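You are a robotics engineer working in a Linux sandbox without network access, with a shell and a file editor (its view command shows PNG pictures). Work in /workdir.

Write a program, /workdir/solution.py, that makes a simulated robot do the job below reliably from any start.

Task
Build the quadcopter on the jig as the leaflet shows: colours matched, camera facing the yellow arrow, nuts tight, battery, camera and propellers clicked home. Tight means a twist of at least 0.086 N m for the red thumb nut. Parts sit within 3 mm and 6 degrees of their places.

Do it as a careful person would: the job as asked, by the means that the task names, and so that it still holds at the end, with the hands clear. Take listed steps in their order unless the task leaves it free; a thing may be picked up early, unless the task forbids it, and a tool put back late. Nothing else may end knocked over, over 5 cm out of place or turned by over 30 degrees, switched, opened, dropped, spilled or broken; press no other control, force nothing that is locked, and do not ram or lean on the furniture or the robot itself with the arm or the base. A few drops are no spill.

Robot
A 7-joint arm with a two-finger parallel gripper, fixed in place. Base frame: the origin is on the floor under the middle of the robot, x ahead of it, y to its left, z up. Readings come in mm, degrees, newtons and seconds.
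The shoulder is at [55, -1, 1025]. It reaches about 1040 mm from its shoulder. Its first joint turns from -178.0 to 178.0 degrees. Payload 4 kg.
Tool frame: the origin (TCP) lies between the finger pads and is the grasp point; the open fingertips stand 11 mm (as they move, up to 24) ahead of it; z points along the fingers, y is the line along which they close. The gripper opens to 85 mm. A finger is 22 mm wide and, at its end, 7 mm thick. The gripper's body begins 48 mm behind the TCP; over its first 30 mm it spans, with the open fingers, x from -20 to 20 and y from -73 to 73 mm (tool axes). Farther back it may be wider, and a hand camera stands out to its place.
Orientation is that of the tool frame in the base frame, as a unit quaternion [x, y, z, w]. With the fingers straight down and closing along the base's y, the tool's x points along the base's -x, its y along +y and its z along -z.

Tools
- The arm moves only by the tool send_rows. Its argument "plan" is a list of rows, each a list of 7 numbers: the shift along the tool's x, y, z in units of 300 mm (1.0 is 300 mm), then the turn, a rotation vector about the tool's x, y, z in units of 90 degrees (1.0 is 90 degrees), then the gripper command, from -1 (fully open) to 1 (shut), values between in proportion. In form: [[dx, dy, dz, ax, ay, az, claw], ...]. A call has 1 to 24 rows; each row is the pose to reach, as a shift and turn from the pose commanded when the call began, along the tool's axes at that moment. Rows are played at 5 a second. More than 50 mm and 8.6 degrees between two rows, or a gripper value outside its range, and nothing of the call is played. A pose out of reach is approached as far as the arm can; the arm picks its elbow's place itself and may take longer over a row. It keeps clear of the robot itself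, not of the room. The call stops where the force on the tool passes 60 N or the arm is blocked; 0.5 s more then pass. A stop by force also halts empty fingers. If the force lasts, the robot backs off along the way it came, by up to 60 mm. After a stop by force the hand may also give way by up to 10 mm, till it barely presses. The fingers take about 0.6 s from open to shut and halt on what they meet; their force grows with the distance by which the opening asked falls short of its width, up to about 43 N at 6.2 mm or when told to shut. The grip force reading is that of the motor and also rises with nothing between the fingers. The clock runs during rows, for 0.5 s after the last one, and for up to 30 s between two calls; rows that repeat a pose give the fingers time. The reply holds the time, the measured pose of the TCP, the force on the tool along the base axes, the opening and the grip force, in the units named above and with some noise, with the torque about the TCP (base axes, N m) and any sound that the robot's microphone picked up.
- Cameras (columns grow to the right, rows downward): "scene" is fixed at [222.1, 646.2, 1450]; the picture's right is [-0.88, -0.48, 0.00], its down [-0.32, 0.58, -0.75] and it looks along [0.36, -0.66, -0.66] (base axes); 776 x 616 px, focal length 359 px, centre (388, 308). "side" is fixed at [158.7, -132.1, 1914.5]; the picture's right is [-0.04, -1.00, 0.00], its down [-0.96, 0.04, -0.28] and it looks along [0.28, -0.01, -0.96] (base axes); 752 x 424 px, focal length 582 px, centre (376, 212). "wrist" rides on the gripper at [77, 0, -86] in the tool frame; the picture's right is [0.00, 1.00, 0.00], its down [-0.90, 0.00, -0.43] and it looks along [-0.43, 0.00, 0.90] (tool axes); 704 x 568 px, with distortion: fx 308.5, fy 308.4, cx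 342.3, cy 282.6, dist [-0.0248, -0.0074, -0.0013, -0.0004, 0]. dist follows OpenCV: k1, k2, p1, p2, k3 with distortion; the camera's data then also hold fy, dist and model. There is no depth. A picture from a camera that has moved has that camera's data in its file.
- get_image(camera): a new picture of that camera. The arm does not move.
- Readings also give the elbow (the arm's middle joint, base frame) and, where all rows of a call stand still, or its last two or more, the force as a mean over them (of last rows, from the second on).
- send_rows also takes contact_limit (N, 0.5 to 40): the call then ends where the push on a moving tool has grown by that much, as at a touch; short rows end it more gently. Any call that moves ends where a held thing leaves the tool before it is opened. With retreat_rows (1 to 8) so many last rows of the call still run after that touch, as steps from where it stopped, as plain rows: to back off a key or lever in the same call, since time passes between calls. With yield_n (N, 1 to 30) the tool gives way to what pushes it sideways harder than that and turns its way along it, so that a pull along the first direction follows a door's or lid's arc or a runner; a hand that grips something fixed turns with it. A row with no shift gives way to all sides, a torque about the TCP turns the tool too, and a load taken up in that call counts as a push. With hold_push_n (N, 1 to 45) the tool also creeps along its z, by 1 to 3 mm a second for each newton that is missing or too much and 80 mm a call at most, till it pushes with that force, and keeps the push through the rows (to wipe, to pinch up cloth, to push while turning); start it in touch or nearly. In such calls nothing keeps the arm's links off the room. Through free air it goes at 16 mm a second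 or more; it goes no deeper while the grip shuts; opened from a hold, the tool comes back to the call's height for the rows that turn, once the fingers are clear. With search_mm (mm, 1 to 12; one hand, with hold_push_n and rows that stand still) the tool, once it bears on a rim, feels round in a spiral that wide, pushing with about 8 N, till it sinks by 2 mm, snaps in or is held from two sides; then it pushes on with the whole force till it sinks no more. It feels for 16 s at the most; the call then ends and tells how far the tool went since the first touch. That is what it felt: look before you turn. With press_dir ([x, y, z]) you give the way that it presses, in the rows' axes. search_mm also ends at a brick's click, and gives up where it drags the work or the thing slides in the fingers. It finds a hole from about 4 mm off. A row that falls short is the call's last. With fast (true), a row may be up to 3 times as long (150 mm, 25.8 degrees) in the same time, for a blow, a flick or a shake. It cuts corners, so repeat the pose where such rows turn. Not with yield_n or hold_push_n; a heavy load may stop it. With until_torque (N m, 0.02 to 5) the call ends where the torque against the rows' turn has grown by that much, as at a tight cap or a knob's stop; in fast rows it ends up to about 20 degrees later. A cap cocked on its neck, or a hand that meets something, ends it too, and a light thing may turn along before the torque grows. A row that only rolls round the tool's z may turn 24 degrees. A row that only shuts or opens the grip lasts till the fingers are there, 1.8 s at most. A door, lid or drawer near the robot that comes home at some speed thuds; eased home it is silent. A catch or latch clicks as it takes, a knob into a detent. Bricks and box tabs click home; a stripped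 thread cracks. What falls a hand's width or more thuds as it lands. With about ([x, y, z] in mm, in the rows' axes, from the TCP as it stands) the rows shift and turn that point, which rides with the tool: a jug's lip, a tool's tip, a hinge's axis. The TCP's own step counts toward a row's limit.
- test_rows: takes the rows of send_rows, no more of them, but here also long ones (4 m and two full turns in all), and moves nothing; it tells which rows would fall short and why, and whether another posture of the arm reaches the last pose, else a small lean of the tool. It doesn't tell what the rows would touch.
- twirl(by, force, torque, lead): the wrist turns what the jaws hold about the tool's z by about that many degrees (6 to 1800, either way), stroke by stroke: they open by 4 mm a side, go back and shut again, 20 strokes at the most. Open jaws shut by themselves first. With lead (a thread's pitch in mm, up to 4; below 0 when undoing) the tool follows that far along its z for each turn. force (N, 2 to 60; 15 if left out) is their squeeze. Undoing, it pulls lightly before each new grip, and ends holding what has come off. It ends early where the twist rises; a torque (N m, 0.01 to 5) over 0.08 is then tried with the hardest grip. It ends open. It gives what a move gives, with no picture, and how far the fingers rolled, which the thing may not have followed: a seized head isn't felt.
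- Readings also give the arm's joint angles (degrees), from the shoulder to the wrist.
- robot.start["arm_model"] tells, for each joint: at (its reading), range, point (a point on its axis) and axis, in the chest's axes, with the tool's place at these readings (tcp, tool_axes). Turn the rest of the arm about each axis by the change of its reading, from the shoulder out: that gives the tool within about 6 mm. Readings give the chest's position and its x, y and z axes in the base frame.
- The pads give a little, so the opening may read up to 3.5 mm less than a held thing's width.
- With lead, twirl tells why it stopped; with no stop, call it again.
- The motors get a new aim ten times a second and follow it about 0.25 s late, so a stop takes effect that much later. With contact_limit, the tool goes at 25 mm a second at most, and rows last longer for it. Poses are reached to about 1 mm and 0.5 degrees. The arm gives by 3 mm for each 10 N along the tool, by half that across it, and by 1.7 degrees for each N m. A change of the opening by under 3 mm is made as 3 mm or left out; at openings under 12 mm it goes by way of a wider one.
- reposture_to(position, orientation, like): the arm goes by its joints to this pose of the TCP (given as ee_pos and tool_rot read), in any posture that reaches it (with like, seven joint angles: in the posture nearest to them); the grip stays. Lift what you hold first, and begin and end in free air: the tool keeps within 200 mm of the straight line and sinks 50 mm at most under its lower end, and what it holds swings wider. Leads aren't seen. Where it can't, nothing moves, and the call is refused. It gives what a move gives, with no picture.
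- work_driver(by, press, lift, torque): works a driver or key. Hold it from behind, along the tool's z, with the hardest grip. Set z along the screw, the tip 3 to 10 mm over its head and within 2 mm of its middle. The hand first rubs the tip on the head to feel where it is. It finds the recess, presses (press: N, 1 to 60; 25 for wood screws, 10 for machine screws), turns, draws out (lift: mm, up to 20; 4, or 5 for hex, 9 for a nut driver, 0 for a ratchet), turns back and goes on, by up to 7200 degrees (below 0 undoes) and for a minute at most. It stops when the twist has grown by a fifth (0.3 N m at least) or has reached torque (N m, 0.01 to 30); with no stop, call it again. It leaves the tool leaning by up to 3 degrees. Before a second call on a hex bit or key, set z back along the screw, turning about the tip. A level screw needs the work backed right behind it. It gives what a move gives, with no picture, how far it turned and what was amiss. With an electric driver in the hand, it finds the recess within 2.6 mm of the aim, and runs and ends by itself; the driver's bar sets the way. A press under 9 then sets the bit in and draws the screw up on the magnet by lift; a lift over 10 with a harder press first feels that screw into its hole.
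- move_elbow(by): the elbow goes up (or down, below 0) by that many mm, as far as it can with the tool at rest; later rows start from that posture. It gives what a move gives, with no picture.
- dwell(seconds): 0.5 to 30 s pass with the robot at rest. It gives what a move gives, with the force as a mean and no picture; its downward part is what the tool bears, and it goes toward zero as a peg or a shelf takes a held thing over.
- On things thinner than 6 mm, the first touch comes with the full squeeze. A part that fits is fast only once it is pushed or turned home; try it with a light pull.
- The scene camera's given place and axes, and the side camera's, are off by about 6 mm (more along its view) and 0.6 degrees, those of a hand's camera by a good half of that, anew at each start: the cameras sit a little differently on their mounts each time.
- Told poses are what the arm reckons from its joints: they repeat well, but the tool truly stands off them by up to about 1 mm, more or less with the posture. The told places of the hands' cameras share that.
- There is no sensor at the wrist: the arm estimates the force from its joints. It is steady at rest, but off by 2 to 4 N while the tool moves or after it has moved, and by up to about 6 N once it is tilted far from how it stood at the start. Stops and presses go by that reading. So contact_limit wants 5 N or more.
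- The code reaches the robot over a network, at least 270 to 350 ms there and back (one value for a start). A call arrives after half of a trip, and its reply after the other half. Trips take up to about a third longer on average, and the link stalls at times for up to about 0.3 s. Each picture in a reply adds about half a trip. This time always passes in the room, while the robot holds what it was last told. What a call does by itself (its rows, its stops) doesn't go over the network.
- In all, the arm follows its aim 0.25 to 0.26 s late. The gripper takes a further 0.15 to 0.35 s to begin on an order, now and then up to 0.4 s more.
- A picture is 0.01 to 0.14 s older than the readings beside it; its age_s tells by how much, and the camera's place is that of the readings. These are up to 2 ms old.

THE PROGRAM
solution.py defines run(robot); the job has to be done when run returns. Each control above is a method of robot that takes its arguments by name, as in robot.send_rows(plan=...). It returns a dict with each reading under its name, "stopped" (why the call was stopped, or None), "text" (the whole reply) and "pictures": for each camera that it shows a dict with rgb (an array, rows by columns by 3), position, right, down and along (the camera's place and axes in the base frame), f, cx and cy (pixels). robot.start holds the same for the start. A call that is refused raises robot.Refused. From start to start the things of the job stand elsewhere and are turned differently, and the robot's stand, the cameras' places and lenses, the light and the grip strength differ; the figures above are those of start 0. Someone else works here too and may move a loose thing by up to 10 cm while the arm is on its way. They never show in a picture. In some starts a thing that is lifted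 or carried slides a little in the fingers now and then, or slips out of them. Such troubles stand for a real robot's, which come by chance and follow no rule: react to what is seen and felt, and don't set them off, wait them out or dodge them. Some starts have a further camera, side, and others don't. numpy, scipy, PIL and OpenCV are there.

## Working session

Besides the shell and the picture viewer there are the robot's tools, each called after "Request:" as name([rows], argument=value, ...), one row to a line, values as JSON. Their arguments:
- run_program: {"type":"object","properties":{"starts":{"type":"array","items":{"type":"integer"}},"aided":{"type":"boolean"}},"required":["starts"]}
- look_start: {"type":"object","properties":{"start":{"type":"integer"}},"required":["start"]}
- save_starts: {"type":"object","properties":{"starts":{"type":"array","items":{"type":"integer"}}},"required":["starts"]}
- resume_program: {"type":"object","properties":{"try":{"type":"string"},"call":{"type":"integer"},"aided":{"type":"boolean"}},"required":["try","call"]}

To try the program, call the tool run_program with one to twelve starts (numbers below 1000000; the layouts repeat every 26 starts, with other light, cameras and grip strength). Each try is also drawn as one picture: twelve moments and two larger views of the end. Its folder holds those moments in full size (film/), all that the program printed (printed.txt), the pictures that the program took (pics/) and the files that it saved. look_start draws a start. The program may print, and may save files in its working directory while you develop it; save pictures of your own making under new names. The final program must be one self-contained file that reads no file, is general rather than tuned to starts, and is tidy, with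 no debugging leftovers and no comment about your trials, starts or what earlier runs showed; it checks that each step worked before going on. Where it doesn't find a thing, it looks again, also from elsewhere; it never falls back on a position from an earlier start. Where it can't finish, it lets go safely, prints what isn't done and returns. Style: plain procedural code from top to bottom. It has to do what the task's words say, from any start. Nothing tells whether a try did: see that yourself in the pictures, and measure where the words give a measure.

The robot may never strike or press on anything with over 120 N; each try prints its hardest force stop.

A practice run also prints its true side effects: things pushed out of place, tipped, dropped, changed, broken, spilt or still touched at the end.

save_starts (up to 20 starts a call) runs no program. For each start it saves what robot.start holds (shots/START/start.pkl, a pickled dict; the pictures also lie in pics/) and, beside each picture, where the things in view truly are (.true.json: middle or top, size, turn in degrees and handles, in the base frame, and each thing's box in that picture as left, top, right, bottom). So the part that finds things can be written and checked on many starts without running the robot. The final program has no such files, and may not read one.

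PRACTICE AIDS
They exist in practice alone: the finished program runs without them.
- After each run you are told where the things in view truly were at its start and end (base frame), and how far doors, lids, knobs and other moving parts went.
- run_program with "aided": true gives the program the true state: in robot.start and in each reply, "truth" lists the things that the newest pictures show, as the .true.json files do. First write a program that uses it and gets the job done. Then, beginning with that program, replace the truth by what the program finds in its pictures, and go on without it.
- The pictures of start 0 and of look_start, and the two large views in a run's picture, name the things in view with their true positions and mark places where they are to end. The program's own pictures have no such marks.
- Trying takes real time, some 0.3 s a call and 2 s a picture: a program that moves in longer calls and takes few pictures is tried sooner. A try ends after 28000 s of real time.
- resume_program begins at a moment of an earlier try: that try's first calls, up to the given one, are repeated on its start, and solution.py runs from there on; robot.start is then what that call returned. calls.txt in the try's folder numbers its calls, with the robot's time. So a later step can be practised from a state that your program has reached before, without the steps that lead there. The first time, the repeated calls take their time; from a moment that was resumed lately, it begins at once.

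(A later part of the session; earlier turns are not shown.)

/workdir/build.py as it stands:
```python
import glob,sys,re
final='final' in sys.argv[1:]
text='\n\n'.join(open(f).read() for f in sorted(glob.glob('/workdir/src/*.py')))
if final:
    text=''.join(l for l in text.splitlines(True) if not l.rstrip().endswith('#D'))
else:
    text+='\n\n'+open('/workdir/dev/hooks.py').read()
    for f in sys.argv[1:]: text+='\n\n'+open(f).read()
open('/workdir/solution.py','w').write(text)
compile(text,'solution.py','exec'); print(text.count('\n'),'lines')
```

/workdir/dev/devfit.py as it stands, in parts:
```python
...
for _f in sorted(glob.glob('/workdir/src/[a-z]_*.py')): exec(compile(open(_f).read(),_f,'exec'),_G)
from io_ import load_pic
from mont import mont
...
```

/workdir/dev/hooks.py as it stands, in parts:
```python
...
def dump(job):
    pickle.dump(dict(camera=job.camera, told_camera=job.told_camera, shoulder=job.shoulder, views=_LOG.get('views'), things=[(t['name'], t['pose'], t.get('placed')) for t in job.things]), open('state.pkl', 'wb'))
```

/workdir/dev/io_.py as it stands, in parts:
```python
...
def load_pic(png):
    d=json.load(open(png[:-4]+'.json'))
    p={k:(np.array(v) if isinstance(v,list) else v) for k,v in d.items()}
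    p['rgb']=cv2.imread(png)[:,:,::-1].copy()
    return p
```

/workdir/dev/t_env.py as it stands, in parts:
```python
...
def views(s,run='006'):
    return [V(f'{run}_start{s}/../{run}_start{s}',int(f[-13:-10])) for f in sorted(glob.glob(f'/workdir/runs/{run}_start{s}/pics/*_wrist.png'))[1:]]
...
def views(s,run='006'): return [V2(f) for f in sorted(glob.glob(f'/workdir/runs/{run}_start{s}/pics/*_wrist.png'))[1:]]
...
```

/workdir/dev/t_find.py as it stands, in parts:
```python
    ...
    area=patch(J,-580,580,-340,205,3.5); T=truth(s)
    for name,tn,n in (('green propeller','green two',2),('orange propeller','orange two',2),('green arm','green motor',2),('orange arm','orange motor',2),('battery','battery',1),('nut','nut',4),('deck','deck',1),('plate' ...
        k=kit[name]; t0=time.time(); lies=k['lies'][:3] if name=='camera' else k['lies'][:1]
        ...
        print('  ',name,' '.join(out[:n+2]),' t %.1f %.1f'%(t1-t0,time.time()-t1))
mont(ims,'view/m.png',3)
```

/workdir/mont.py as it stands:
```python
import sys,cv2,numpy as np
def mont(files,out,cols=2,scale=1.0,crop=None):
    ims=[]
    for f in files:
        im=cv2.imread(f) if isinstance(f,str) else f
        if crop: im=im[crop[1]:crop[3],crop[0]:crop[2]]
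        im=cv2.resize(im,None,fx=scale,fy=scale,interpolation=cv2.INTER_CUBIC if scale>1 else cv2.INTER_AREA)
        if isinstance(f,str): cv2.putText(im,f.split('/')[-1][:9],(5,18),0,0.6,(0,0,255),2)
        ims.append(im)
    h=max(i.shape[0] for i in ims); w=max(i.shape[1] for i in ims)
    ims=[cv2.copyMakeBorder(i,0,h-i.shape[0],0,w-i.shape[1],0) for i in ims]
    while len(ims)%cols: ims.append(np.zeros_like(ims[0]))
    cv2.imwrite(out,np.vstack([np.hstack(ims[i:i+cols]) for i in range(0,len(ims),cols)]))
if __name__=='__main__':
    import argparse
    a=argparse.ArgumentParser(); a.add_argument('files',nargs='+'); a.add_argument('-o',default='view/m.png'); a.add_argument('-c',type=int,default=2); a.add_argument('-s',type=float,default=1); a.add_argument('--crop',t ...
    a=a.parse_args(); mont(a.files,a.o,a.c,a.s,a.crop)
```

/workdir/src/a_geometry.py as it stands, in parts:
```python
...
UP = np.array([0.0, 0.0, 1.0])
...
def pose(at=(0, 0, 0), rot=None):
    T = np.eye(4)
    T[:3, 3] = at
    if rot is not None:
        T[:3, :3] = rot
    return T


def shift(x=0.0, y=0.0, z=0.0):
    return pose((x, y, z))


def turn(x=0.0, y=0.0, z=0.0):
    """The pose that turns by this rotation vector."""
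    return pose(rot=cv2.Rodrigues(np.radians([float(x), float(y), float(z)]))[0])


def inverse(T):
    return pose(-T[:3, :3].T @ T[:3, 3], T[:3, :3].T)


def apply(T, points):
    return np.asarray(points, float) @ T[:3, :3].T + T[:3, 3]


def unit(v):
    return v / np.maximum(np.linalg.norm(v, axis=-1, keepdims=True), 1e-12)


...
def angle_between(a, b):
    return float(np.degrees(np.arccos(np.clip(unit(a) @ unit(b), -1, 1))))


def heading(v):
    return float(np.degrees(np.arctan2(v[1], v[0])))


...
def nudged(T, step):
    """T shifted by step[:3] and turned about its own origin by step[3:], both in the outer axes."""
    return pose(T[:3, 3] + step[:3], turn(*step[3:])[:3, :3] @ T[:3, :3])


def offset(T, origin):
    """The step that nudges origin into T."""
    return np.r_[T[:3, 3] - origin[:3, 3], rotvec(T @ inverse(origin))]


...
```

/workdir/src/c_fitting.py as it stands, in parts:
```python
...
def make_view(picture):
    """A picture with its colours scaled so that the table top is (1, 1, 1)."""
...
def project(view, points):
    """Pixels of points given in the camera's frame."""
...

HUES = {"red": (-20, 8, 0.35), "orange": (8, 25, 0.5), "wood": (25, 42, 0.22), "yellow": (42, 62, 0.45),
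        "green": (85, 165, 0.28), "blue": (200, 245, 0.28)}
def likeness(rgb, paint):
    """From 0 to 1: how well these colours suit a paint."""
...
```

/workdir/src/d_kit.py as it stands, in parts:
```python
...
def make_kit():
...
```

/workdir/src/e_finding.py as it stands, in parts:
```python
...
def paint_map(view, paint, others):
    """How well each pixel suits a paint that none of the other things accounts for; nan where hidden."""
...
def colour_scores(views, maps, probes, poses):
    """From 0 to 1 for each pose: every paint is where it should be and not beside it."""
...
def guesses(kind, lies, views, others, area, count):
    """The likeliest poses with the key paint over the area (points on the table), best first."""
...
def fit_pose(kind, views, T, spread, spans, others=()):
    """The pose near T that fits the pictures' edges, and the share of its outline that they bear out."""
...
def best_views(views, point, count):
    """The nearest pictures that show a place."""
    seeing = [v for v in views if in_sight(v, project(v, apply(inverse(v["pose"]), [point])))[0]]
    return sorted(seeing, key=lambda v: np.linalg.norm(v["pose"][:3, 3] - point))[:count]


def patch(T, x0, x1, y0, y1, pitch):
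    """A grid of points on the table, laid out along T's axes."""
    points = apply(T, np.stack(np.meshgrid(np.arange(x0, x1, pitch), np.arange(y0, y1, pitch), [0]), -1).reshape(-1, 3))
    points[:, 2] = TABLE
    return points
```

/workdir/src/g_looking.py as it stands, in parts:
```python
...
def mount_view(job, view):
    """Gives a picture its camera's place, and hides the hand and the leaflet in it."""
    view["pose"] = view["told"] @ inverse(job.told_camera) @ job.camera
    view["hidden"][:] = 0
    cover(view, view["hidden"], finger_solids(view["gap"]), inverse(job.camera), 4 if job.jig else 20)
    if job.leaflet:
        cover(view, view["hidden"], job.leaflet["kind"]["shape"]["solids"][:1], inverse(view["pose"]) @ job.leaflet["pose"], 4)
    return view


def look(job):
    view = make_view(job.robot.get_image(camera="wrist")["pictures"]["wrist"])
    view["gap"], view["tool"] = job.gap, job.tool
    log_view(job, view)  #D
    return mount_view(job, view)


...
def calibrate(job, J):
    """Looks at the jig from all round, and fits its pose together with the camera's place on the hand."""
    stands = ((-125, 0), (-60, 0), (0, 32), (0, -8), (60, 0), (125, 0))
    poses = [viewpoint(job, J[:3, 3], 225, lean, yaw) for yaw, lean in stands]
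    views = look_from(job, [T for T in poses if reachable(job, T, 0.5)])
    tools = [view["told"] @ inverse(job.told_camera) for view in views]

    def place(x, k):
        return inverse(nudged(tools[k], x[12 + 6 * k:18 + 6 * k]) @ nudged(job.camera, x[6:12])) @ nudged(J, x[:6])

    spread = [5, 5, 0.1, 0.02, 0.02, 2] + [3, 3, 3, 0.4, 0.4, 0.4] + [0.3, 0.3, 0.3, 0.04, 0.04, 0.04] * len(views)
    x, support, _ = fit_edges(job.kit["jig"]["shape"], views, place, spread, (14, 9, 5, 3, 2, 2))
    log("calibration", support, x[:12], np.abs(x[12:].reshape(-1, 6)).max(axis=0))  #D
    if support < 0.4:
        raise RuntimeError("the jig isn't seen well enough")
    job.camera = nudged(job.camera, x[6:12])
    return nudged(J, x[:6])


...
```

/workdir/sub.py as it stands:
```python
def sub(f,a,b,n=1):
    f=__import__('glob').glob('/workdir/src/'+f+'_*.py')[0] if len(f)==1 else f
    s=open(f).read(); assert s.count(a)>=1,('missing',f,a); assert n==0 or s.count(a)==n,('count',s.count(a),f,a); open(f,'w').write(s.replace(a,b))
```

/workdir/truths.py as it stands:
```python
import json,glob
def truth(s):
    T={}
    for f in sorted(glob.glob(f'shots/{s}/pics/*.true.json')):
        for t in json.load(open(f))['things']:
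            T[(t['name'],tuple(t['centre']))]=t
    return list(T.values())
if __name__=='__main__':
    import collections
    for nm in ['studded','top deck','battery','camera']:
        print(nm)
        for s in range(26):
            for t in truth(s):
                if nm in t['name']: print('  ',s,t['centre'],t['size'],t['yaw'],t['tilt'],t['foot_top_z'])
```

```bash
cd /workdir && grep -h calib runs/008_start*/log.txt; cut -c1-170 runs/008_start4/log.txt | grep -v pic | head -20
cat > dev/offline.py <<'E'
from devfit import *
exec(open('/workdir/dev/hooks.py').read()); log=print
from truths import truth
KIT=make_kit()
def load(run,s=None):
    d=glob.glob(f'/workdir/runs/{run}_start{"*" if s is None else s}')[0]; st=pickle.load(open(d+'/state.pkl','rb'))
    job=SimpleNamespace(kit=KIT,things=[],jig=None,leaflet=None,survey=[],held=None,in_hand=None,claw=-1.0,gap=85.,shoulder=st['shoulder'],camera=st['camera'],told_camera=st['told_camera'],dir=d,st=st)
    for n,P,pl in st['things']:
        if n in('jig','leaflet'): t=dict(name=n,kind=KIT[n],pose=P,placed=True); setattr(job,n,t); job.things.append(t)
    return job
def pic(job,n):
    v=make_view(load_pic(f'{job.dir}/pics/{n:03d}_wrist.png')); v.update(job.st['views'][n]); v['n']=n
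    v['things']=[dict(name=a,kind=KIT[a],pose=P,placed=pl) for a,P,pl in v['things']]
    return mount_view(job,v)
def pics(job): return [pic(job,n) for n in job.st['views']]
def plain(v): return (np.clip(v['rgb'][...,::-1]*0.8,0,1)*255).astype(np.uint8)
E
python - <<'E'
import sys; sys.path.insert(0,'dev')
from offline import *
job=load('008',4)
print(np.array([offset(inverse(v['tool'])@v['told'],job.told_camera) for v in pics(job)]).T)
job=load('008',24); vs=pics(job)
print([(g[0],g[1][:3,3]) for g in guesses(KIT['jig'],KIT['jig']['lies'],vs,[],patch(np.eye(4),150,850,-650,750,6),3)])
mont([plain(v) for v in vs[2:8]]+[(np.dstack([likeness(v['rgb'],p) for p in ('yellow','black','wood')])*255).astype(np.uint8) for v in vs[2:8]],'view/m.png',6,0.45)
E
```

```text
calibration 0.86 [-4.99 -1.89  0.    0.   -0.   -0.07 -1.86  0.72  1.33 -0.43 -0.41  0.05] [0.12 0.08 0.26 0.01 0.01 0.01]
calibration 0.89 [ 2.99 -2.23 -0.01 -0.    0.01  0.02  5.82  0.15 -4.78 -0.06 -0.3  -0.19] [0.33 0.19 0.08 0.01 0.02 0.01]
calibration 0.9 [-0.17  2.26 -0.01  0.   -0.   -0.28  2.4  -2.2  -6.44 -0.11 -0.03 -0.04] [0.13 0.07 0.13 0.01 0.01 0.01]
calibration 0.85 [-0.6  -3.89  0.01 -0.    0.    0.38  0.26  3.56  8.17 -0.   -0.56 -0.23] [0.26 0.24 0.16 0.02 0.01 0.01]
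calibration 0.88 [-2.54  1.88 -0.01 -0.01  0.   -0.05 -1.03 -3.65  1.25  0.01 -0.03 -0.14] [0.16 0.17 0.21 0.02 0.02 0.02]
calibration 0.87 [-2.27  1.92  0.    0.01  0.    0.07  1.3  -3.62  3.19  0.02 -0.49 -0.22] [0.24 0.25 0.35 0.02 0.02 0.02]
calibration 0.9 [-0.62 -1.19  0.   -0.01 -0.01 -0.05 -0.43  0.46  2.88 -0.06 -0.05 -0.01] [0.17 0.08 0.13 0.01 0.01 0.01]
calibration 0.8 [-1.92 -3.63  0.    0.    0.01  0.05 -0.45  1.58 -3.12 -0.21 -0.23 -0.06] [0.21 0.23 0.28 0.01 0.02 0.01]
   . 0 start_job<run<<module> 0.0 [386.6, -290.3, 1040.4] F [0.0, 0.0, 0.0] gap 85.1 0.0 q [-35, 18, 9, 86, -3, 76, -136]  
   . 1 reposture<survey<run 8.2 [379.0, -409.9, 1002.0] F [-3.0, 2.8, 2.8] gap 85.1 0.0 q [-52, 13, 0, 108, 0, 28, 1]  
   . 3 travel<look_from 11.3 [518.1, -245.0, 1002.5] F [-4.6, 1.2, 1.5] gap 85.1 0.0 q [-35, 14, -8, 108, 4, 29, -3]  
   . 5 travel<look_from 14.4 [578.5, -37.4, 1003.0] F [-2.6, 2.7, 1.5] gap 85.1 0.0 q [-17, 14, -15, 108, 8, 29, -7]  
   . 7 travel<look_from 17.6 [548.1, 176.7, 1003.4] F [-3.5, 3.5, 1.9] gap 85.1 0.0 q [2, 14, -22, 108, 14, 29, -12]  
   . 9 travel<look_from 20.7 [434.0, 359.1, 1003.0] F [-2.4, 1.6, -0.6] gap 85.1 0.1 q [18, 16, -32, 108, 20, 30, -17]  
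   . 11 travel<look_from 23.9 [255.3, 480.8, 1002.6] F [-2.0, 2.6, -0.3] gap 85.1 0.1 q [37, 17, -38, 107, 24, 31, -21]  
   . 13 travel<look_from 27.1 [42.6, 518.6, 1003.1] F [-2.4, 2.9, -1.0] gap 85.1 0.1 q [56, 19, -46, 107, 30, 32, -27]  
   . 15 travel<look_from 29.9 [101.7, 378.3, 995.2] F [-2.7, 2.6, -0.5] gap 85.1 0.0 q [41, 13, -51, 108, 13, 57, -13]  
   . 17 travel<look_from 33.1 [300.8, 295.0, 994.3] F [-3.4, 1.2, -1.1] gap 85.1 0.1 q [19, 11, -37, 108, 9, 56, -8]  
   . 19 travel<look_from 36.2 [422.8, 115.6, 994.8] F [-2.2, 3.1, 0.3] gap 85.1 0.1 q [-1, 9, -21, 108, 4, 56, -4]  
   . 21 travel<look_from 39.5 [427.1, -100.0, 993.5] F [-2.7, 3.3, 0.5] gap 85.1 0.0 q [-20, 8, -4, 109, 0, 55, 0]  
   . 23 travel<look_from 42.5 [313.5, -284.0, 993.6] F [-1.2, 0.9, -0.5] gap 85.1 0.0 q [-38, 8, 12, 109, -2, 55, 3]  
   . 25 travel<look_from 49.2 [469.2, -189.1, 881.3] F [-2.7, 2.3, 0.0] gap 85.1 0.0 q [-9, 30, 23, 101, -15, 52, -113]  
   . 27 travel<look_from 52.9 [458.7, -184.9, 881.0] F [-3.1, 1.5, -0.1] gap 85.1 0.1 q [-21, 28, 5, 102, -3, 50, -58]  
   . 29 travel<look_from 56.7 [467.1, -200.0, 881.3] F [-2.8, 0.6, -2.0] gap 85.1 0.1 q [-33, 36, -11, 90, 7, 63, -6]  
   . 31 travel<look_from 60.5 [452.8, -202.0, 881.8] F [-3.4, 2.5, -0.8] gap 85.1 0.0 q [-46, 32, -26, 101, 17, 52, 46]  
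   . 33 travel<look_from 64.2 [462.9, -205.3, 881.2] F [-2.4, 0.7, 0.3] gap 85.1 0.0 q [-55, 38, -44, 98, 30, 56, 99]  
calibration 0.9 [-0.62 -1.19  0.   -0.01 -0.01 -0.05 -0.43  0.46  2.88 -0.06 -0.05 -0.01] [0.17 0.08 0.13 0.01 0.01 0.01]Traceback (most recent call last):
  File "<stdin>", line 4, in <module>
  File "/workdir/dev/offline.py", line 15, in pics
    def pics(job): return [pic(job,n) for n in job.st['views']]
                           ~~~^^^^^^^
  File "/workdir/dev/offline.py", line 12, in pic
    v=make_view(load_pic(f'{job.dir}/pics/{n:03d}_wrist.png')); v.update(job.st['views'][n]); v['n']=n
                ~~~~~~~~^^^^^^^^^^^^^^^^^^^^^^^^^^^^^^^^^^^^^
  File "/workdir/dev/io_.py", line 3, in load_pic
    d=json.load(open(png[:-4]+'.json'))
                ~~~~^^^^^^^^^^^^^^^^^^
FileNotFoundError: [Errno 2] No such file or directory: '/workdir/runs/008_start4/pics/002_wrist.json'
```

View /workdir/view/m.png

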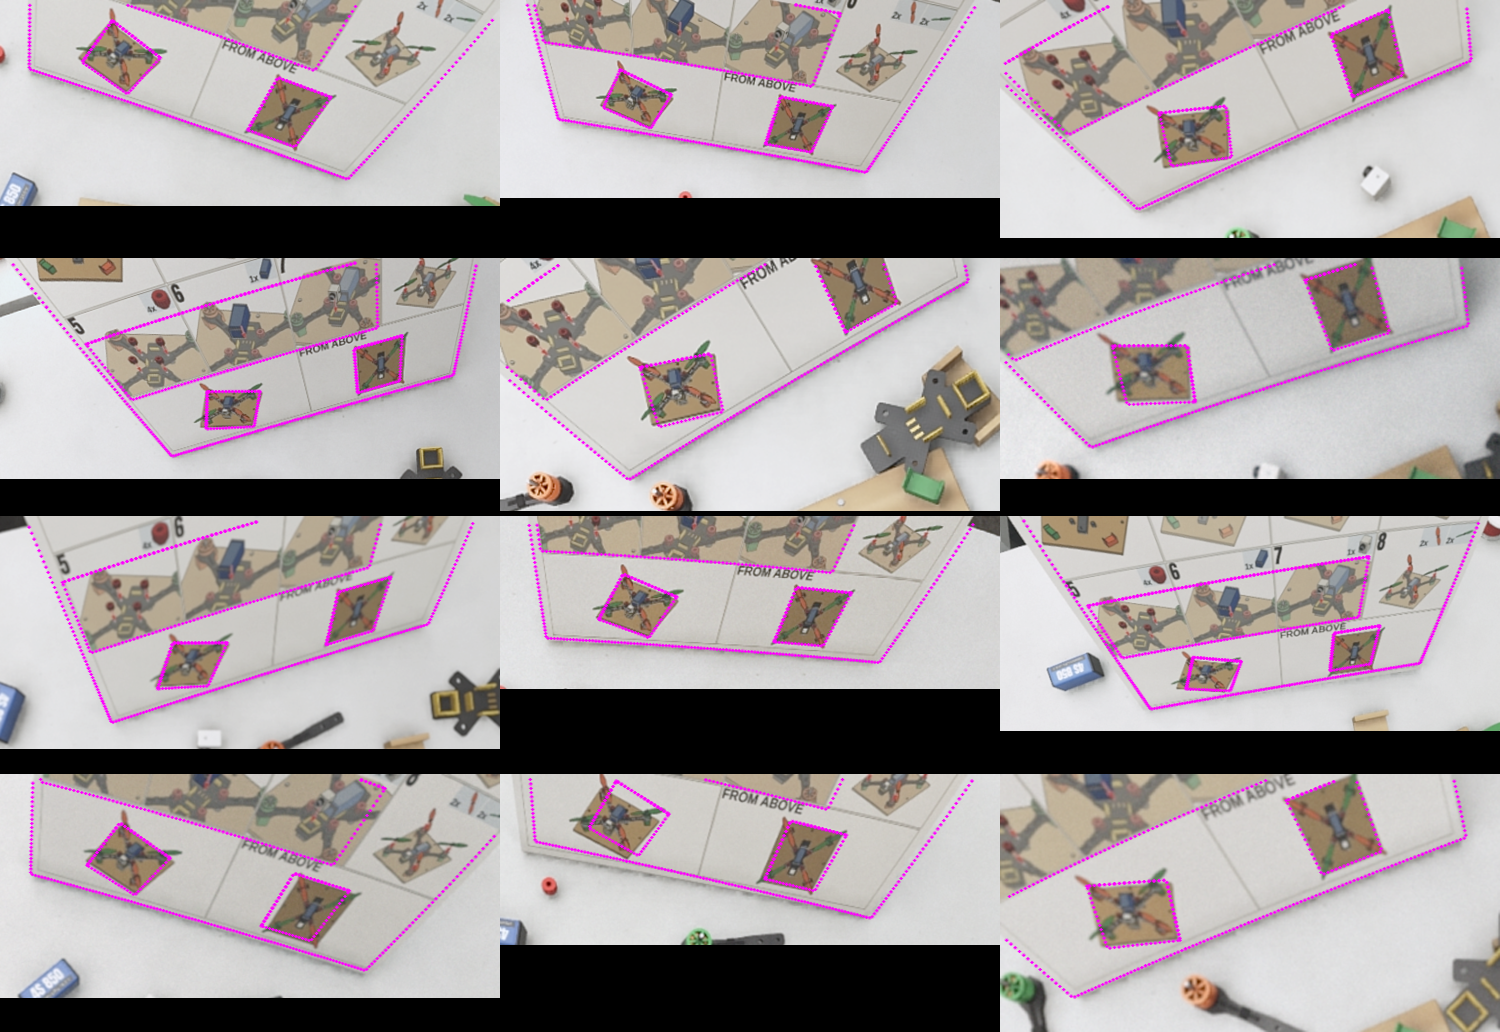

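```bash
cd /workdir && ls runs/008_start4/pics | grep wrist.png | tr '\n' ' '; head -8 runs/008_start4/calls.txt | cut -c1-150
```

```text
000_wrist.png 003_wrist.png 005_wrist.png 008_wrist.png 010_wrist.png 013_wrist.png 015_wrist.png 018_wrist.png 020_wrist.png 023_wrist.png 025_wrist.png 028_wrist.png 030_wrist.png 033_wrist.png 035_wrist.png 038_wrist.png 040_wrist.png 043_wrist.png 1 8.2 s reposture_to
2 8.6 s get_image
3 11.3 s send_rows
4 11.7 s get_image
5 14.4 s send_rows
6 14.8 s get_image
7 17.6 s send_rows
8 18.0 s get_image
```

```bash
cd /workdir && python - <<'E'
from sub import sub
sub('dev/offline.py',"""load_pic(f'{job.dir}/pics/{n:03d}_wrist.png')""","""load_pic(sorted(glob.glob(f'{job.dir}/pics/*_wrist.png'),key=lambda f:int(f.split('/')[-1].split('_')[0]))[1+list(job.st['views']).index(n)])""")
E
python - <<'E'
import sys; sys.path.insert(0,'dev')
from offline import *
job=load('008',4)
print(np.array([offset(inverse(v['tool'])@v['told'],job.told_camera) for v in pics(job)]).T)
job=load('008',24); vs=pics(job)
print([(g[0],g[1][:3,3]) for g in guesses(KIT['jig'],KIT['jig']['lies'],vs,[],patch(np.eye(4),150,850,-650,750,6),3)])
mont([plain(v) for v in vs[2:8]]+[(np.dstack([likeness(v['rgb'],p) for p in ('yellow','black','wood')])*255).astype(np.uint8) for v in vs[2:8]],'view/m.png',6,0.4)
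E
```

```text
[[ 0.21 -0.04 -0.06 -0.59 -0.88 -0.84 -0.49 -0.15 -0.72 -0.52  0.21  0.39  0.71  0.77  0.3  -0.39 -0.67]
 [ 1.78  2.16  2.26  2.14  1.99  1.7   1.1   0.56  0.56  0.75  1.    1.03  0.18  1.06  1.39  1.53  0.69]
 [ 0.07 -0.66 -0.08 -0.83 -0.84 -0.72 -0.88 -0.13 -0.48 -0.35 -0.19 -0.2  -0.11 -0.38 -0.57 -0.15 -0.62]
 [ 0.05  0.11 -0.02 -0.01 -0.02 -0.01 -0.16 -0.08 -0.15 -0.13 -0.17 -0.13 -0.08 -0.   -0.07 -0.01 -0.04]
 [ 0.02  0.11 -0.04  0.13  0.12  0.05  0.   -0.07  0.09  0.07 -0.02  0.06  0.09 -0.02  0.1   0.06  0.02]
 [-0.01  0.05  0.01  0.07 -0.    0.13 -0.   -0.03 -0.11 -0.09 -0.08 -0.06 -0.03  0.09  0.15  0.05 -0.04]]
[]
```

```bash
cd /workdir && cat runs/008_start4/pics/005_wrist.json | tr -d ' \n'; echo; python - <<'E'
import sys,re; sys.path.insert(0,'dev')
from offline import *
L=[l for l in open('runs/005_start0/printed.txt') if l.startswith('  pic')]
F=sorted(glob.glob('runs/005_start0/pics/*_wrist.png'))[1:]
print(len(L),len(F)); out=[]
for l,f in zip(L,F):
    m=re.findall(r'\[([^\]]*)\]',l); ee=np.array(eval(m[-3])); cmd=np.array(m[-2].split(),float)
    T=make_view(load_pic(f))['told']@inverse(MOUNT0)
    out.append(np.r_[T[:3,:3].T@(T[:3,3]-ee),T[:3,:3].T@(T[:3,3]-cmd)])
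print(np.array(out).T.round(1))
E
```

```text
{"position":[538.2,-257.0,1115.5],"right":[-0.4677,-0.8839,-0.0019],"down":[-0.8809,0.4663,-0.0803],"along":[0.0719,-0.0359,-0.9967],"f":308.5,"cx":342.3,"cy":282.6,"fy":308.4,"dist":[-0.0248,-0.0074,-0.0013,-0.0004,0],"model":"radial","age_s":0.049}
30 30
[[ 0.8  0.2 -0.4 -1.3  0.4  0.6 -0.1 -0.7  0.4 -0.  -0.3 -0.7 -0.3 -0.3 -1.2  0.5 -0.1 -0.  -0.8  0.1 -0.  -0.4 -0.7  0.2 -0.6  0.1 -0.3 -0.8  0.4  0.2]
 [-0.3  0.8 -1.   0.6 -0.4  0.9 -1.   0.5 -0.2  0.9 -0.9  0.5  0.8 -0.7 -0.6 -0.1  1.1 -1.  -0.4 -0.7  0.9 -0.7  0.6 -0.9  0.6  0.8 -0.7  0.5  0.1  0.7]
 [ 0.5  0.3  0.   0.2  0.4  0.2  0.1  0.4  0.4  0.  -0.1  0.3  0.   0.1  0.2  0.3  0.2 -0.2  0.2  0.4  0.3  0.1  0.3  0.3  0.4  0.1  0.2  0.2  0.4  0.2]
 [ 0.6  0.4 -0.5 -1.1  0.6  0.3  0.1 -0.3  0.1  0.1 -0.1 -0.4 -0.  -0.2 -0.9  0.6  0.  -0.1 -0.9  0.2  0.3 -0.5 -0.6  0.3 -0.5 -0.2 -0.6 -0.4  0.2  0.4]
 [-0.2  0.4 -0.5  0.5 -0.4  0.5 -0.7  0.4  0.2  0.4 -1.1  0.6  0.9 -0.1 -0.4  0.4  1.1 -0.9 -0.2 -0.7  0.9 -0.6  0.1 -1.2  0.8  1.1 -0.6  0.8  0.4  0.6]
 [ 0.   0.  -0.1 -0.   0.5 -0.2 -0.2 -0.   0.  -0.2  0.1 -0.2 -0.2 -0.3  0.1  0.1 -0.1 -0.6 -0.   0.5 -0.2 -0.2  0.3  0.4  0.1  0.1 -0.2 -0.2  0.1  0. ]]
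```

```bash
cd /workdir && python - <<'E'
import sys,re; sys.path.insert(0,'dev')
from offline import *
L=[l for l in open('runs/005_start0/printed.txt') if l.startswith('  pic')]
F=sorted(glob.glob('runs/005_start0/pics/*_wrist.png'))[1:]
out=[]
for l,f in zip(L,F):
    m=re.findall(r'\[([^\]]*)\]',l); ee=np.array(eval(m[-3]))
    T=make_view(load_pic(f))['told']@inverse(MOUNT0)
    out.append(np.r_[T[:3,3]-ee,ee[:2]/100,heading(T[:3,0])/100])
print(np.array(out).T.round(1))
for s in (4,9,15):
    job=load('008',s)
    print(np.array([(v['told']@inverse(MOUNT0)-v['tool'])[:3,3] for v in pics(job)]).T.round(1))
E
```

```text
[[ 0.9  0.8  1.   1.4  0.5  1.   0.9  0.9  0.5  0.9  0.9  0.9  0.8  0.7  1.3  0.6  1.1  1.   0.9  0.6  0.9  0.7  0.9  0.9  0.9  0.8  0.7  1.   0.5  0.7]
 [ 0.3  0.3  0.4 -0.1  0.4  0.2  0.2  0.1  0.2 -0.   0.2  0.  -0.1  0.4  0.1  0.1  0.1  0.1  0.1  0.5 -0.   0.4  0.1  0.3  0.2  0.   0.4  0.1 -0.1  0.1]
 [-0.3 -0.3 -0.1 -0.3 -0.2 -0.3 -0.1 -0.1 -0.2 -0.   0.1 -0.   0.1  0.1  0.2 -0.  -0.1  0.2  0.1 -0.4 -0.3  0.   0.  -0.2 -0.1 -0.1 -0.   0.1 -0.2 -0.3]
 [ 4.7  4.8  4.8  4.7  4.2  4.7  4.8  4.9  4.3  5.1  5.1  5.4  3.9  3.7  4.1  4.3  5.1  5.   5.4  5.5  6.2  6.2  6.5  4.8  5.6  6.2  6.2  6.5  2.7  3.5]
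 [-1.4 -1.3 -1.5 -1.3 -1.4 -1.6 -1.2 -1.5  1.2  0.8  1.6  1.   0.6  1.3  1.2 -3.  -3.4 -2.6 -2.8 -2.8 -3.7 -2.8 -3.4 -5.1 -5.8 -2.3 -1.5 -2.   3.3  2.8]
 [-0.   0.9 -0.9  1.5  0.   0.7 -0.8  1.5  0.   0.9 -0.9  1.5  1.  -0.8 -1.5 -0.   1.  -0.8 -1.5 -0.3  0.9 -0.9  1.5 -0.5  1.5  0.9 -0.9  1.5  0.   0.9]]
[[-0.5 -0.6 -0.3 -0.3  0.1  0.2  0.4 -0.3 -0.5 -0.6 -0.2 -0.1 -0.2  0.   0.  -0.2  0. ]
 [-0.7 -0.8 -1.3 -1.3 -1.4 -1.2 -0.8 -0.4 -0.6 -0.3 -0.4 -0.4 -0.8 -0.5 -0.4 -0.8 -0.9]
 [-0.5 -0.  -0.5 -0.2 -0.3 -0.3 -0.  -0.3 -0.2 -0.3 -0.2 -0.3 -0.5 -0.  -0.  -0.4  0.1]]
[[-0.5 -1.2 -1.  -1.2 -0.9 -1.3 -0.6 -1.  -1.  -1.3 -0.8 -0.6 -0.5 -1.2 -0.9 -1.  -0.9 -0.7]
 [-0.5  0.  -0.2  0.2 -0.1 -0.4  0.2  0.4 -0.2 -0.1 -0.4 -0.7  0.   0.1 -0.1 -0.1 -0.3  0.2]
 [-0.4  0.1 -0.1 -0.1  0.2 -0.3 -0.1  0.2 -0.2 -0.1 -0.4 -0.2 -0.3 -0.2  0.1  0.1 -0.1  0.2]]
[[-0.2 -0.9 -1.1 -1.  -0.5 -1.1 -0.6 -0.9 -1.1 -0.8 -0.6 -0.5 -0.9 -0.4 -0.9 -0.8 -0.8]
 [-0.5 -0.6 -0.4 -0.  -0.1 -0.1  0.2 -0.2 -0.6 -0.6 -0.7 -0.8 -0.3 -0.2 -0.3 -0.3 -0.5]
 [-0.3 -0.5 -0.4 -0.4 -0.5 -0.6 -0.2 -0.1 -0.   0.1  0.1  0.2 -0.1 -0.4  0.2 -0.4 -0.1]]
```

```bash
cd /workdir && cat > dev/t_bias.py <<'E'
from offline import *
for s in (0,4,9,10,14,15,16,25):
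    job=load('008',s); vs=pics(job); n=len(vs)-11
    bias=np.mean([(v['told']@inverse(MOUNT0)-v['tool'])[:3,3] for v in vs[11:]],0)
    E=[]
    for t in truth(s):
        nm=t['name']; k='nut' if 'nut' in nm else nm.split()[0]+' propeller' if 'prop' in nm else 'battery' if 'batt' in nm else nm.split()[0]+' arm' if 'arm' in nm else None
        if not k or t['tilt']: continue
        kd=KIT[k]; c=(kd['shape']['box']).mean(0); P=shift(*t['centre'])@turn(z=t['yaw']+(90 if k=='battery' else 0))@pose(-c)
        fits=[fit_pose(kd,best_views(vs,P[:3,3],4),P@pose(c)@turn(z=a)@pose(-c),[3,3,3,.2,.2,3],(5,3,2)) for a in (0,90)]
        Q,sup=max(fits,key=lambda f:f[1])
        if sup>.6: E.append(apply(Q,c)-t['centre'])
    E=np.array(E); print(s,len(E),'cam-true',np.median(E,0),'sd',E.std(0),'cam-tool',bias)
E
python dev/t_bias.py
```

```text
0 13 cam-true [ 0.75  0.69 -0.27] sd [0.56 0.58 0.59] cam-tool [ 0.8   0.15 -0.04]
4 13 cam-true [-0.18 -1.89 -0.28] sd [0.49 0.68 1.17] cam-tool [-0.07 -0.63 -0.18]
9 13 cam-true [-0.45  0.35 -1.37] sd [0.43 0.57 0.9 ] cam-tool [-0.82 -0.13 -0.06]
10 8 cam-true [-1.34 -2.16 -0.76] sd [0.86 0.94 1.54] cam-tool [-0.31 -0.74 -0.09]
14 12 cam-true [-0.77  0.82 -0.99] sd [0.77 0.71 0.95] cam-tool [-0.59  0.17 -0.01]
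15 12 cam-true [-1.09 -0.39 -0.38] sd [0.38 0.42 0.63] cam-tool [-0.71 -0.4  -0.11]
16 13 cam-true [-1.31  0.25 -0.46] sd [0.87 0.4  1.02] cam-tool [-0.9   0.11 -0.01]
25 13 cam-true [-0.4   1.8  -0.14] sd [0.79 0.63 0.74] cam-tool [ 0.29  0.86 -0.2 ]
```

```bash
cd /workdir && python - <<'E'
from sub import sub
sub('g','''    view["pose"] = view["told"] @ inverse(job.told_camera) @ job.camera
''','''    view["pose"] = view["tool"] @ job.camera
''')
sub('g','''    view["gap"], view["tool"] = job.gap, job.tool
''','''    view["gap"], view["tool"] = job.gap, pose(job.tool[:3, 3], view["told"][:3, :3] @ job.told_camera[:3, :3].T)
''')
sub('g','''    tools = [view["told"] @ inverse(job.told_camera) for view in views]

''','''    return fit_mount(job, J, views)


def fit_mount(job, J, views):
''')
sub('g','nudged(tools[k], x','nudged(views[k]["tool"], x')
sub('dev/offline.py','''    v['things']=''','''    v['tool']=pose(v['tool'][:3,3],v['told'][:3,:3]@job.told_camera[:3,:3].T)
    v['things']=''')
sub('dev/t_bias.py','''n=len(vs)-11
''','''n=len(vs)-11
    job.camera=job.told_camera; job.jig['pose']=fit_mount(job,job.jig['pose'],[v for v in vs if v['tool'][2,3]<950]); vs=[mount_view(job,v) for v in vs]
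    job.st['camera']=job.camera; job.st['things'][0]=('jig',job.jig['pose'],True); pickle.dump(job.st,open(job.dir+'/state.pkl','wb'))
''')
E
python dev/t_bias.py; python - <<'E'
import sys; sys.path.insert(0,'dev')
from offline import *
job=load('008',24); vs=pics(job)
mont([plain(v) for v in vs[3:6]]+[(np.dstack([likeness(v['rgb'],p) for p in ('yellow','black','wood')])*255).astype(np.uint8) for v in vs[3:6]],'view/m.png',3,0.55)
v=vs[4]; u=project(v,apply(inverse(v['pose']),apply(np.load('dev/jig_24.npy'),(0,91,0)))).astype(int); print(u,cv2.cvtColor(v['rgb'],cv2.COLOR_RGB2HSV)[u[1],u[0]-8:u[0]+9:4])
E
```

```text
[425 403] [[50.8   0.37  1.03]
 [51.59  0.37  1.04]
 [49.75  0.38  1.04]
 [49.78  0.39  1.02]
 [39.8   0.4   0.89]]Traceback (most recent call last):
  File "/workdir/dev/t_bias.py", line 4, in <module>
    job.camera=job.told_camera; job.jig['pose']=fit_mount(job,job.jig['pose'],[v for v in vs if v['tool'][2,3]<950]); vs=[mount_view(job,v) for v in vs]
                                                ~~~~~~~~~^^^^^^^^^^^^^^^^^^^^^^^^^^^^^^^^^^^^^^^^^^^^^^^^^^^^^^^^^^^
  File "/workdir/src/g_looking.py", line 76, in fit_mount
    log("calibration", support, x[:12], np.abs(x[12:].reshape(-1, 6)).max(axis=0))  #D
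    ^^^
NameError: name 'log' is not defined
```

```bash
cd /workdir && python - <<'E'
from sub import sub
sub('c','"yellow": (42, 62, 0.45)','"yellow": (42, 62, 0.3)')
sub('dev/offline.py',"exec(open('/workdir/dev/hooks.py').read()); log=print\n","")
sub('dev/devfit.py',"from io_ import load_pic","exec(open('/workdir/dev/hooks.py').read()); log=print\nfrom io_ import load_pic")
E
python dev/t_bias.py
```

```text
calibration 0.8661735036987223 [-0.84 -0.03  0.    0.   -0.   -0.04 -0.94  0.32  1.   -0.44 -0.4   0.09] [0.2  0.15 0.35 0.01 0.01 0.01]
0 13 cam-true [0.1  0.6  0.06] sd [0.62 0.55 0.58] cam-tool [ 0.8   0.15 -0.04]
calibration 0.8983660130718955 [ 0.08  0.69  0.   -0.01 -0.01  0.04 -0.32  1.27  2.56 -0.07 -0.03 -0.05] [0.17 0.16 0.3  0.01 0.02 0.01]
4 13 cam-true [ 0.26 -1.44 -0.36] sd [0.53 0.97 1.26] cam-tool [-0.07 -0.63 -0.18]
calibration 0.8046195652173913 [ 0.81  0.01  0.    0.    0.01  0.   -1.23  1.98 -3.2  -0.2  -0.23 -0.06] [0.17 0.26 0.39 0.02 0.02 0.01]
9 13 cam-true [ 0.19  0.48 -0.71] sd [0.42 0.56 0.61] cam-tool [-0.82 -0.13 -0.06]
calibration 0.8923476005188068 [ 0.25  0.74 -0.01 -0.    0.01  0.01  5.53  0.63 -5.07 -0.06 -0.31 -0.19] [0.17 0.29 0.13 0.01 0.02 0.01]
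10 8 cam-true [-0.75 -2.22 -0.89] sd [1.13 1.22 1.72] cam-tool [-0.31 -0.74 -0.09]
calibration 0.9016661221822934 [ 0.65 -0.13 -0.01  0.   -0.   -0.01  2.14 -2.43 -6.44 -0.12 -0.04 -0.03] [0.21 0.45 0.28 0.02 0.01 0.  ]
14 13 cam-true [-0.12  0.92 -1.05] sd [0.91 0.59 0.89] cam-tool [-0.59  0.17 -0.01]
calibration 0.8536903984323971 [ 0.75  0.33  0.01 -0.    0.    0.04 -0.09  3.89  8.14  0.   -0.56 -0.27] [0.17 0.22 0.23 0.02 0.01 0.01]
15 12 cam-true [-0.2  -0.15 -0.67] sd [0.44 0.4  0.75] cam-tool [-0.71 -0.4  -0.11]
calibration 0.8896856039713182 [ 0.84 -0.17 -0.   -0.01  0.   -0.   -1.7  -3.82  1.04  0.01 -0.03 -0.13] [0.17 0.18 0.27 0.02 0.02 0.01]
16 13 cam-true [-0.5   0.17 -0.92] sd [0.93 0.61 1.11] cam-tool [-0.9   0.11 -0.01]
calibration 0.8673139158576052 [-0.21 -0.93  0.01  0.01 -0.   -0.01  1.72 -4.73  3.14  0.02 -0.5  -0.22] [0.24 0.33 0.38 0.01 0.01 0.02]
25 13 cam-true [ 0.03  0.7  -0.51] sd [0.71 0.57 0.6 ] cam-tool [ 0.29  0.86 -0.2 ]
```

```bash
cd /workdir && cat >> src/e_finding.py <<'E'


def levelled(kind, T):
    """The nearest pose in which the thing lies level, that way of lying, and how far T is tilted from it."""
    lie = max(kind["lies"], key=lambda lie: (T @ inverse(lie["pose"]))[2, 2])
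    up = (T @ inverse(lie["pose"]))[:3, 2]
    tilt = angle_between(up, UP)
    return nudged(T, np.r_[0, 0, 0, unit(np.cross(up, UP)) * tilt]), lie, tilt


def refine(kind, views, T, others, spans=(7, 4, 2, 2)):
    """Fits a pose freely, and takes the thing to lie level where that suits the pictures as well."""
    T, support = fit_pose(kind, views, T, (3, 3, 3, 4, 4, 4), spans, others)
    level, _, tilt = levelled(kind, T)
    if tilt < 15:
        level, level_support = fit_pose(kind, views, level, (2, 2, 2, 0.01, 0.01, 3), (3, 2, 2), others)
        if level_support > support - 0.04:
            return level, level_support
    return T, support


def locate(kind, views, others, area, lies, expected=()):
    """The best pose of such a thing over the area and how well the edges bear it out; None if there is none."""
    best = (0.0, None, 0.0)
    starts = [(0.8, T) for T in expected] + [g[:2] for g in guesses(kind, lies, views, others, area, 4 + 2 * len(lies))]
    for score, T in starts:
        T, support = refine(kind, best_views(views, T[:3, 3], 3), T, others)
        _, lie, _ = levelled(kind, T)
        maps = {paint: [paint_map(view, paint, others) for view in best_views(views, T[:3, 3], 3)] for paint, _, _ in lie["probes"]}
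        score = colour_scores(best_views(views, T[:3, 3], 3), maps, lie["probes"], (T @ inverse(lie["pose"]))[None])[0]
        DEBUG.append((round(score, 2), round(support, 2), T))  #D
        if support * (score + 0.3) > best[0]:
            best = (support * (score + 0.3), T, support)
    return best[1:]
E
cat >> dev/hooks.py <<'E'
DEBUG = []
E
cat > dev/t_loc.py <<'E'
from offline import *
NAMES=(('green propeller','green two',2),('orange propeller','orange two',2),('green arm','green motor',2),('orange arm','orange motor',2),('battery','battery',1),('nut','nut',4),('deck','deck',1),('plate','plate',1),('camera','camera',1))
for s in map(int,sys.argv[2:]):
    job=load(sys.argv[1],s); vs=[v for v in pics(job)][:17]; T=truth(s%26); t0=time.time(); out=[]
    area=patch(job.jig['pose'],-580,580,-340,205,3.5)
    for name,tn,n in NAMES:
        k=KIT[name]
        for i in range(n):
            DEBUG.clear()
            Q,sup=locate(k,vs,job.things,area,k['lies'][1:3] if name=='camera' else k['lies'][:1])
            err=lambda Q: min(np.linalg.norm(apply(Q,k['shape']['box'].mean(0))-t['centre']) for t in T if tn in t['name'])
            if Q is None: out.append(name+' NONE'); continue
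            job.things.append(dict(name=name,kind=k,pose=Q))
            sc=[d[0] for d in DEBUG if d[2] is Q][0]
            bad=[d[:2] for d in DEBUG if err(d[2])>12]; 
            if err(Q)>3.5 or sup<0.6 or name in('camera','deck','plate'): out.append('%s %.2f/%.2f e%.0f t%.0f %s'%(name,sc,sup,err(Q),levelled(k,Q)[2],'(%.2f/%.2f)'%max(bad,key=lambda b:b[1]) if bad else ''))
    print(s,round(time.time()-t0),' | '.join(out))
    pickle.dump([(t['name'],t['pose']) for t in job.things],open(f'dev/things_{s}.pkl','wb'))
E
python dev/t_loc.py 008 0 4 9 10 & python dev/t_loc.py 008 14 15 16 25; wait
```

```text
14 63 deck 0.80/0.69 e2 t6 (0.40/0.07) | plate 0.85/0.94 e1 t12 (0.68/0.21) | camera 0.58/0.83 e1 t0 (0.45/0.12)
15 67 deck 0.88/0.78 e1 t7  | plate 0.99/0.88 e1 t10 (0.82/0.28) | camera 0.82/0.81 e1 t0 (0.57/0.23)
16 63 orange propeller 0.93/0.91 e4 t0 (0.70/0.27) | deck 0.82/0.65 e1 t0 (0.42/0.11) | plate 0.83/0.70 e1 t7 (0.56/0.09) | camera 0.69/0.88 e1 t0 (0.48/0.18)
25 73 deck 0.77/0.82 e1 t0 (0.41/0.14) | plate 0.89/0.88 e1 t9 (0.70/0.17) | camera 0.62/0.85 e2 t0 (0.53/0.35)
0 76 deck 0.62/0.75 e2 t17 (0.29/0.10) | plate 0.89/0.85 e1 t5 (0.56/0.13) | camera 0.72/0.87 e1 t3 (0.51/0.43)
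4 71 orange propeller 0.95/0.96 e6 t0  | orange propeller 0.94/0.93 e5 t0 (0.91/0.76) | deck 0.69/0.77 e1 t12  | plate 0.87/0.87 e1 t12 (0.56/0.12) | camera 0.84/0.81 e1 t0 (0.50/0.40)
9 72 deck 0.62/0.62 e1 t14 (0.35/0.08) | plate 0.74/0.30 e6 t3 (0.70/0.16) | camera 0.55/0.58 e2 t0 (0.65/0.36)
10 67 green propeller 0.89/0.70 e6 t0 (0.86/0.63) | green propeller 0.86/0.70 e4 t0 (0.71/0.29) | orange propeller 0.94/0.91 e5 t0 (0.77/0.41) | orange propeller 0.93/0.91 e6 t0 (0.77/0.41) | orange arm 0.65/0.52 e4 t0  | battery 0.58/0.55 e4 t5  | nut 0.75/0.59 e1 t0 (0.43/0.28) | deck 0.79/0.44 e1 t0 (0.29/0.12) | plate 0.84/0.61 e2 t11 (0.65/0.12) | camera 0.77/0.84 e3 t0 (0.49/0.35)
```

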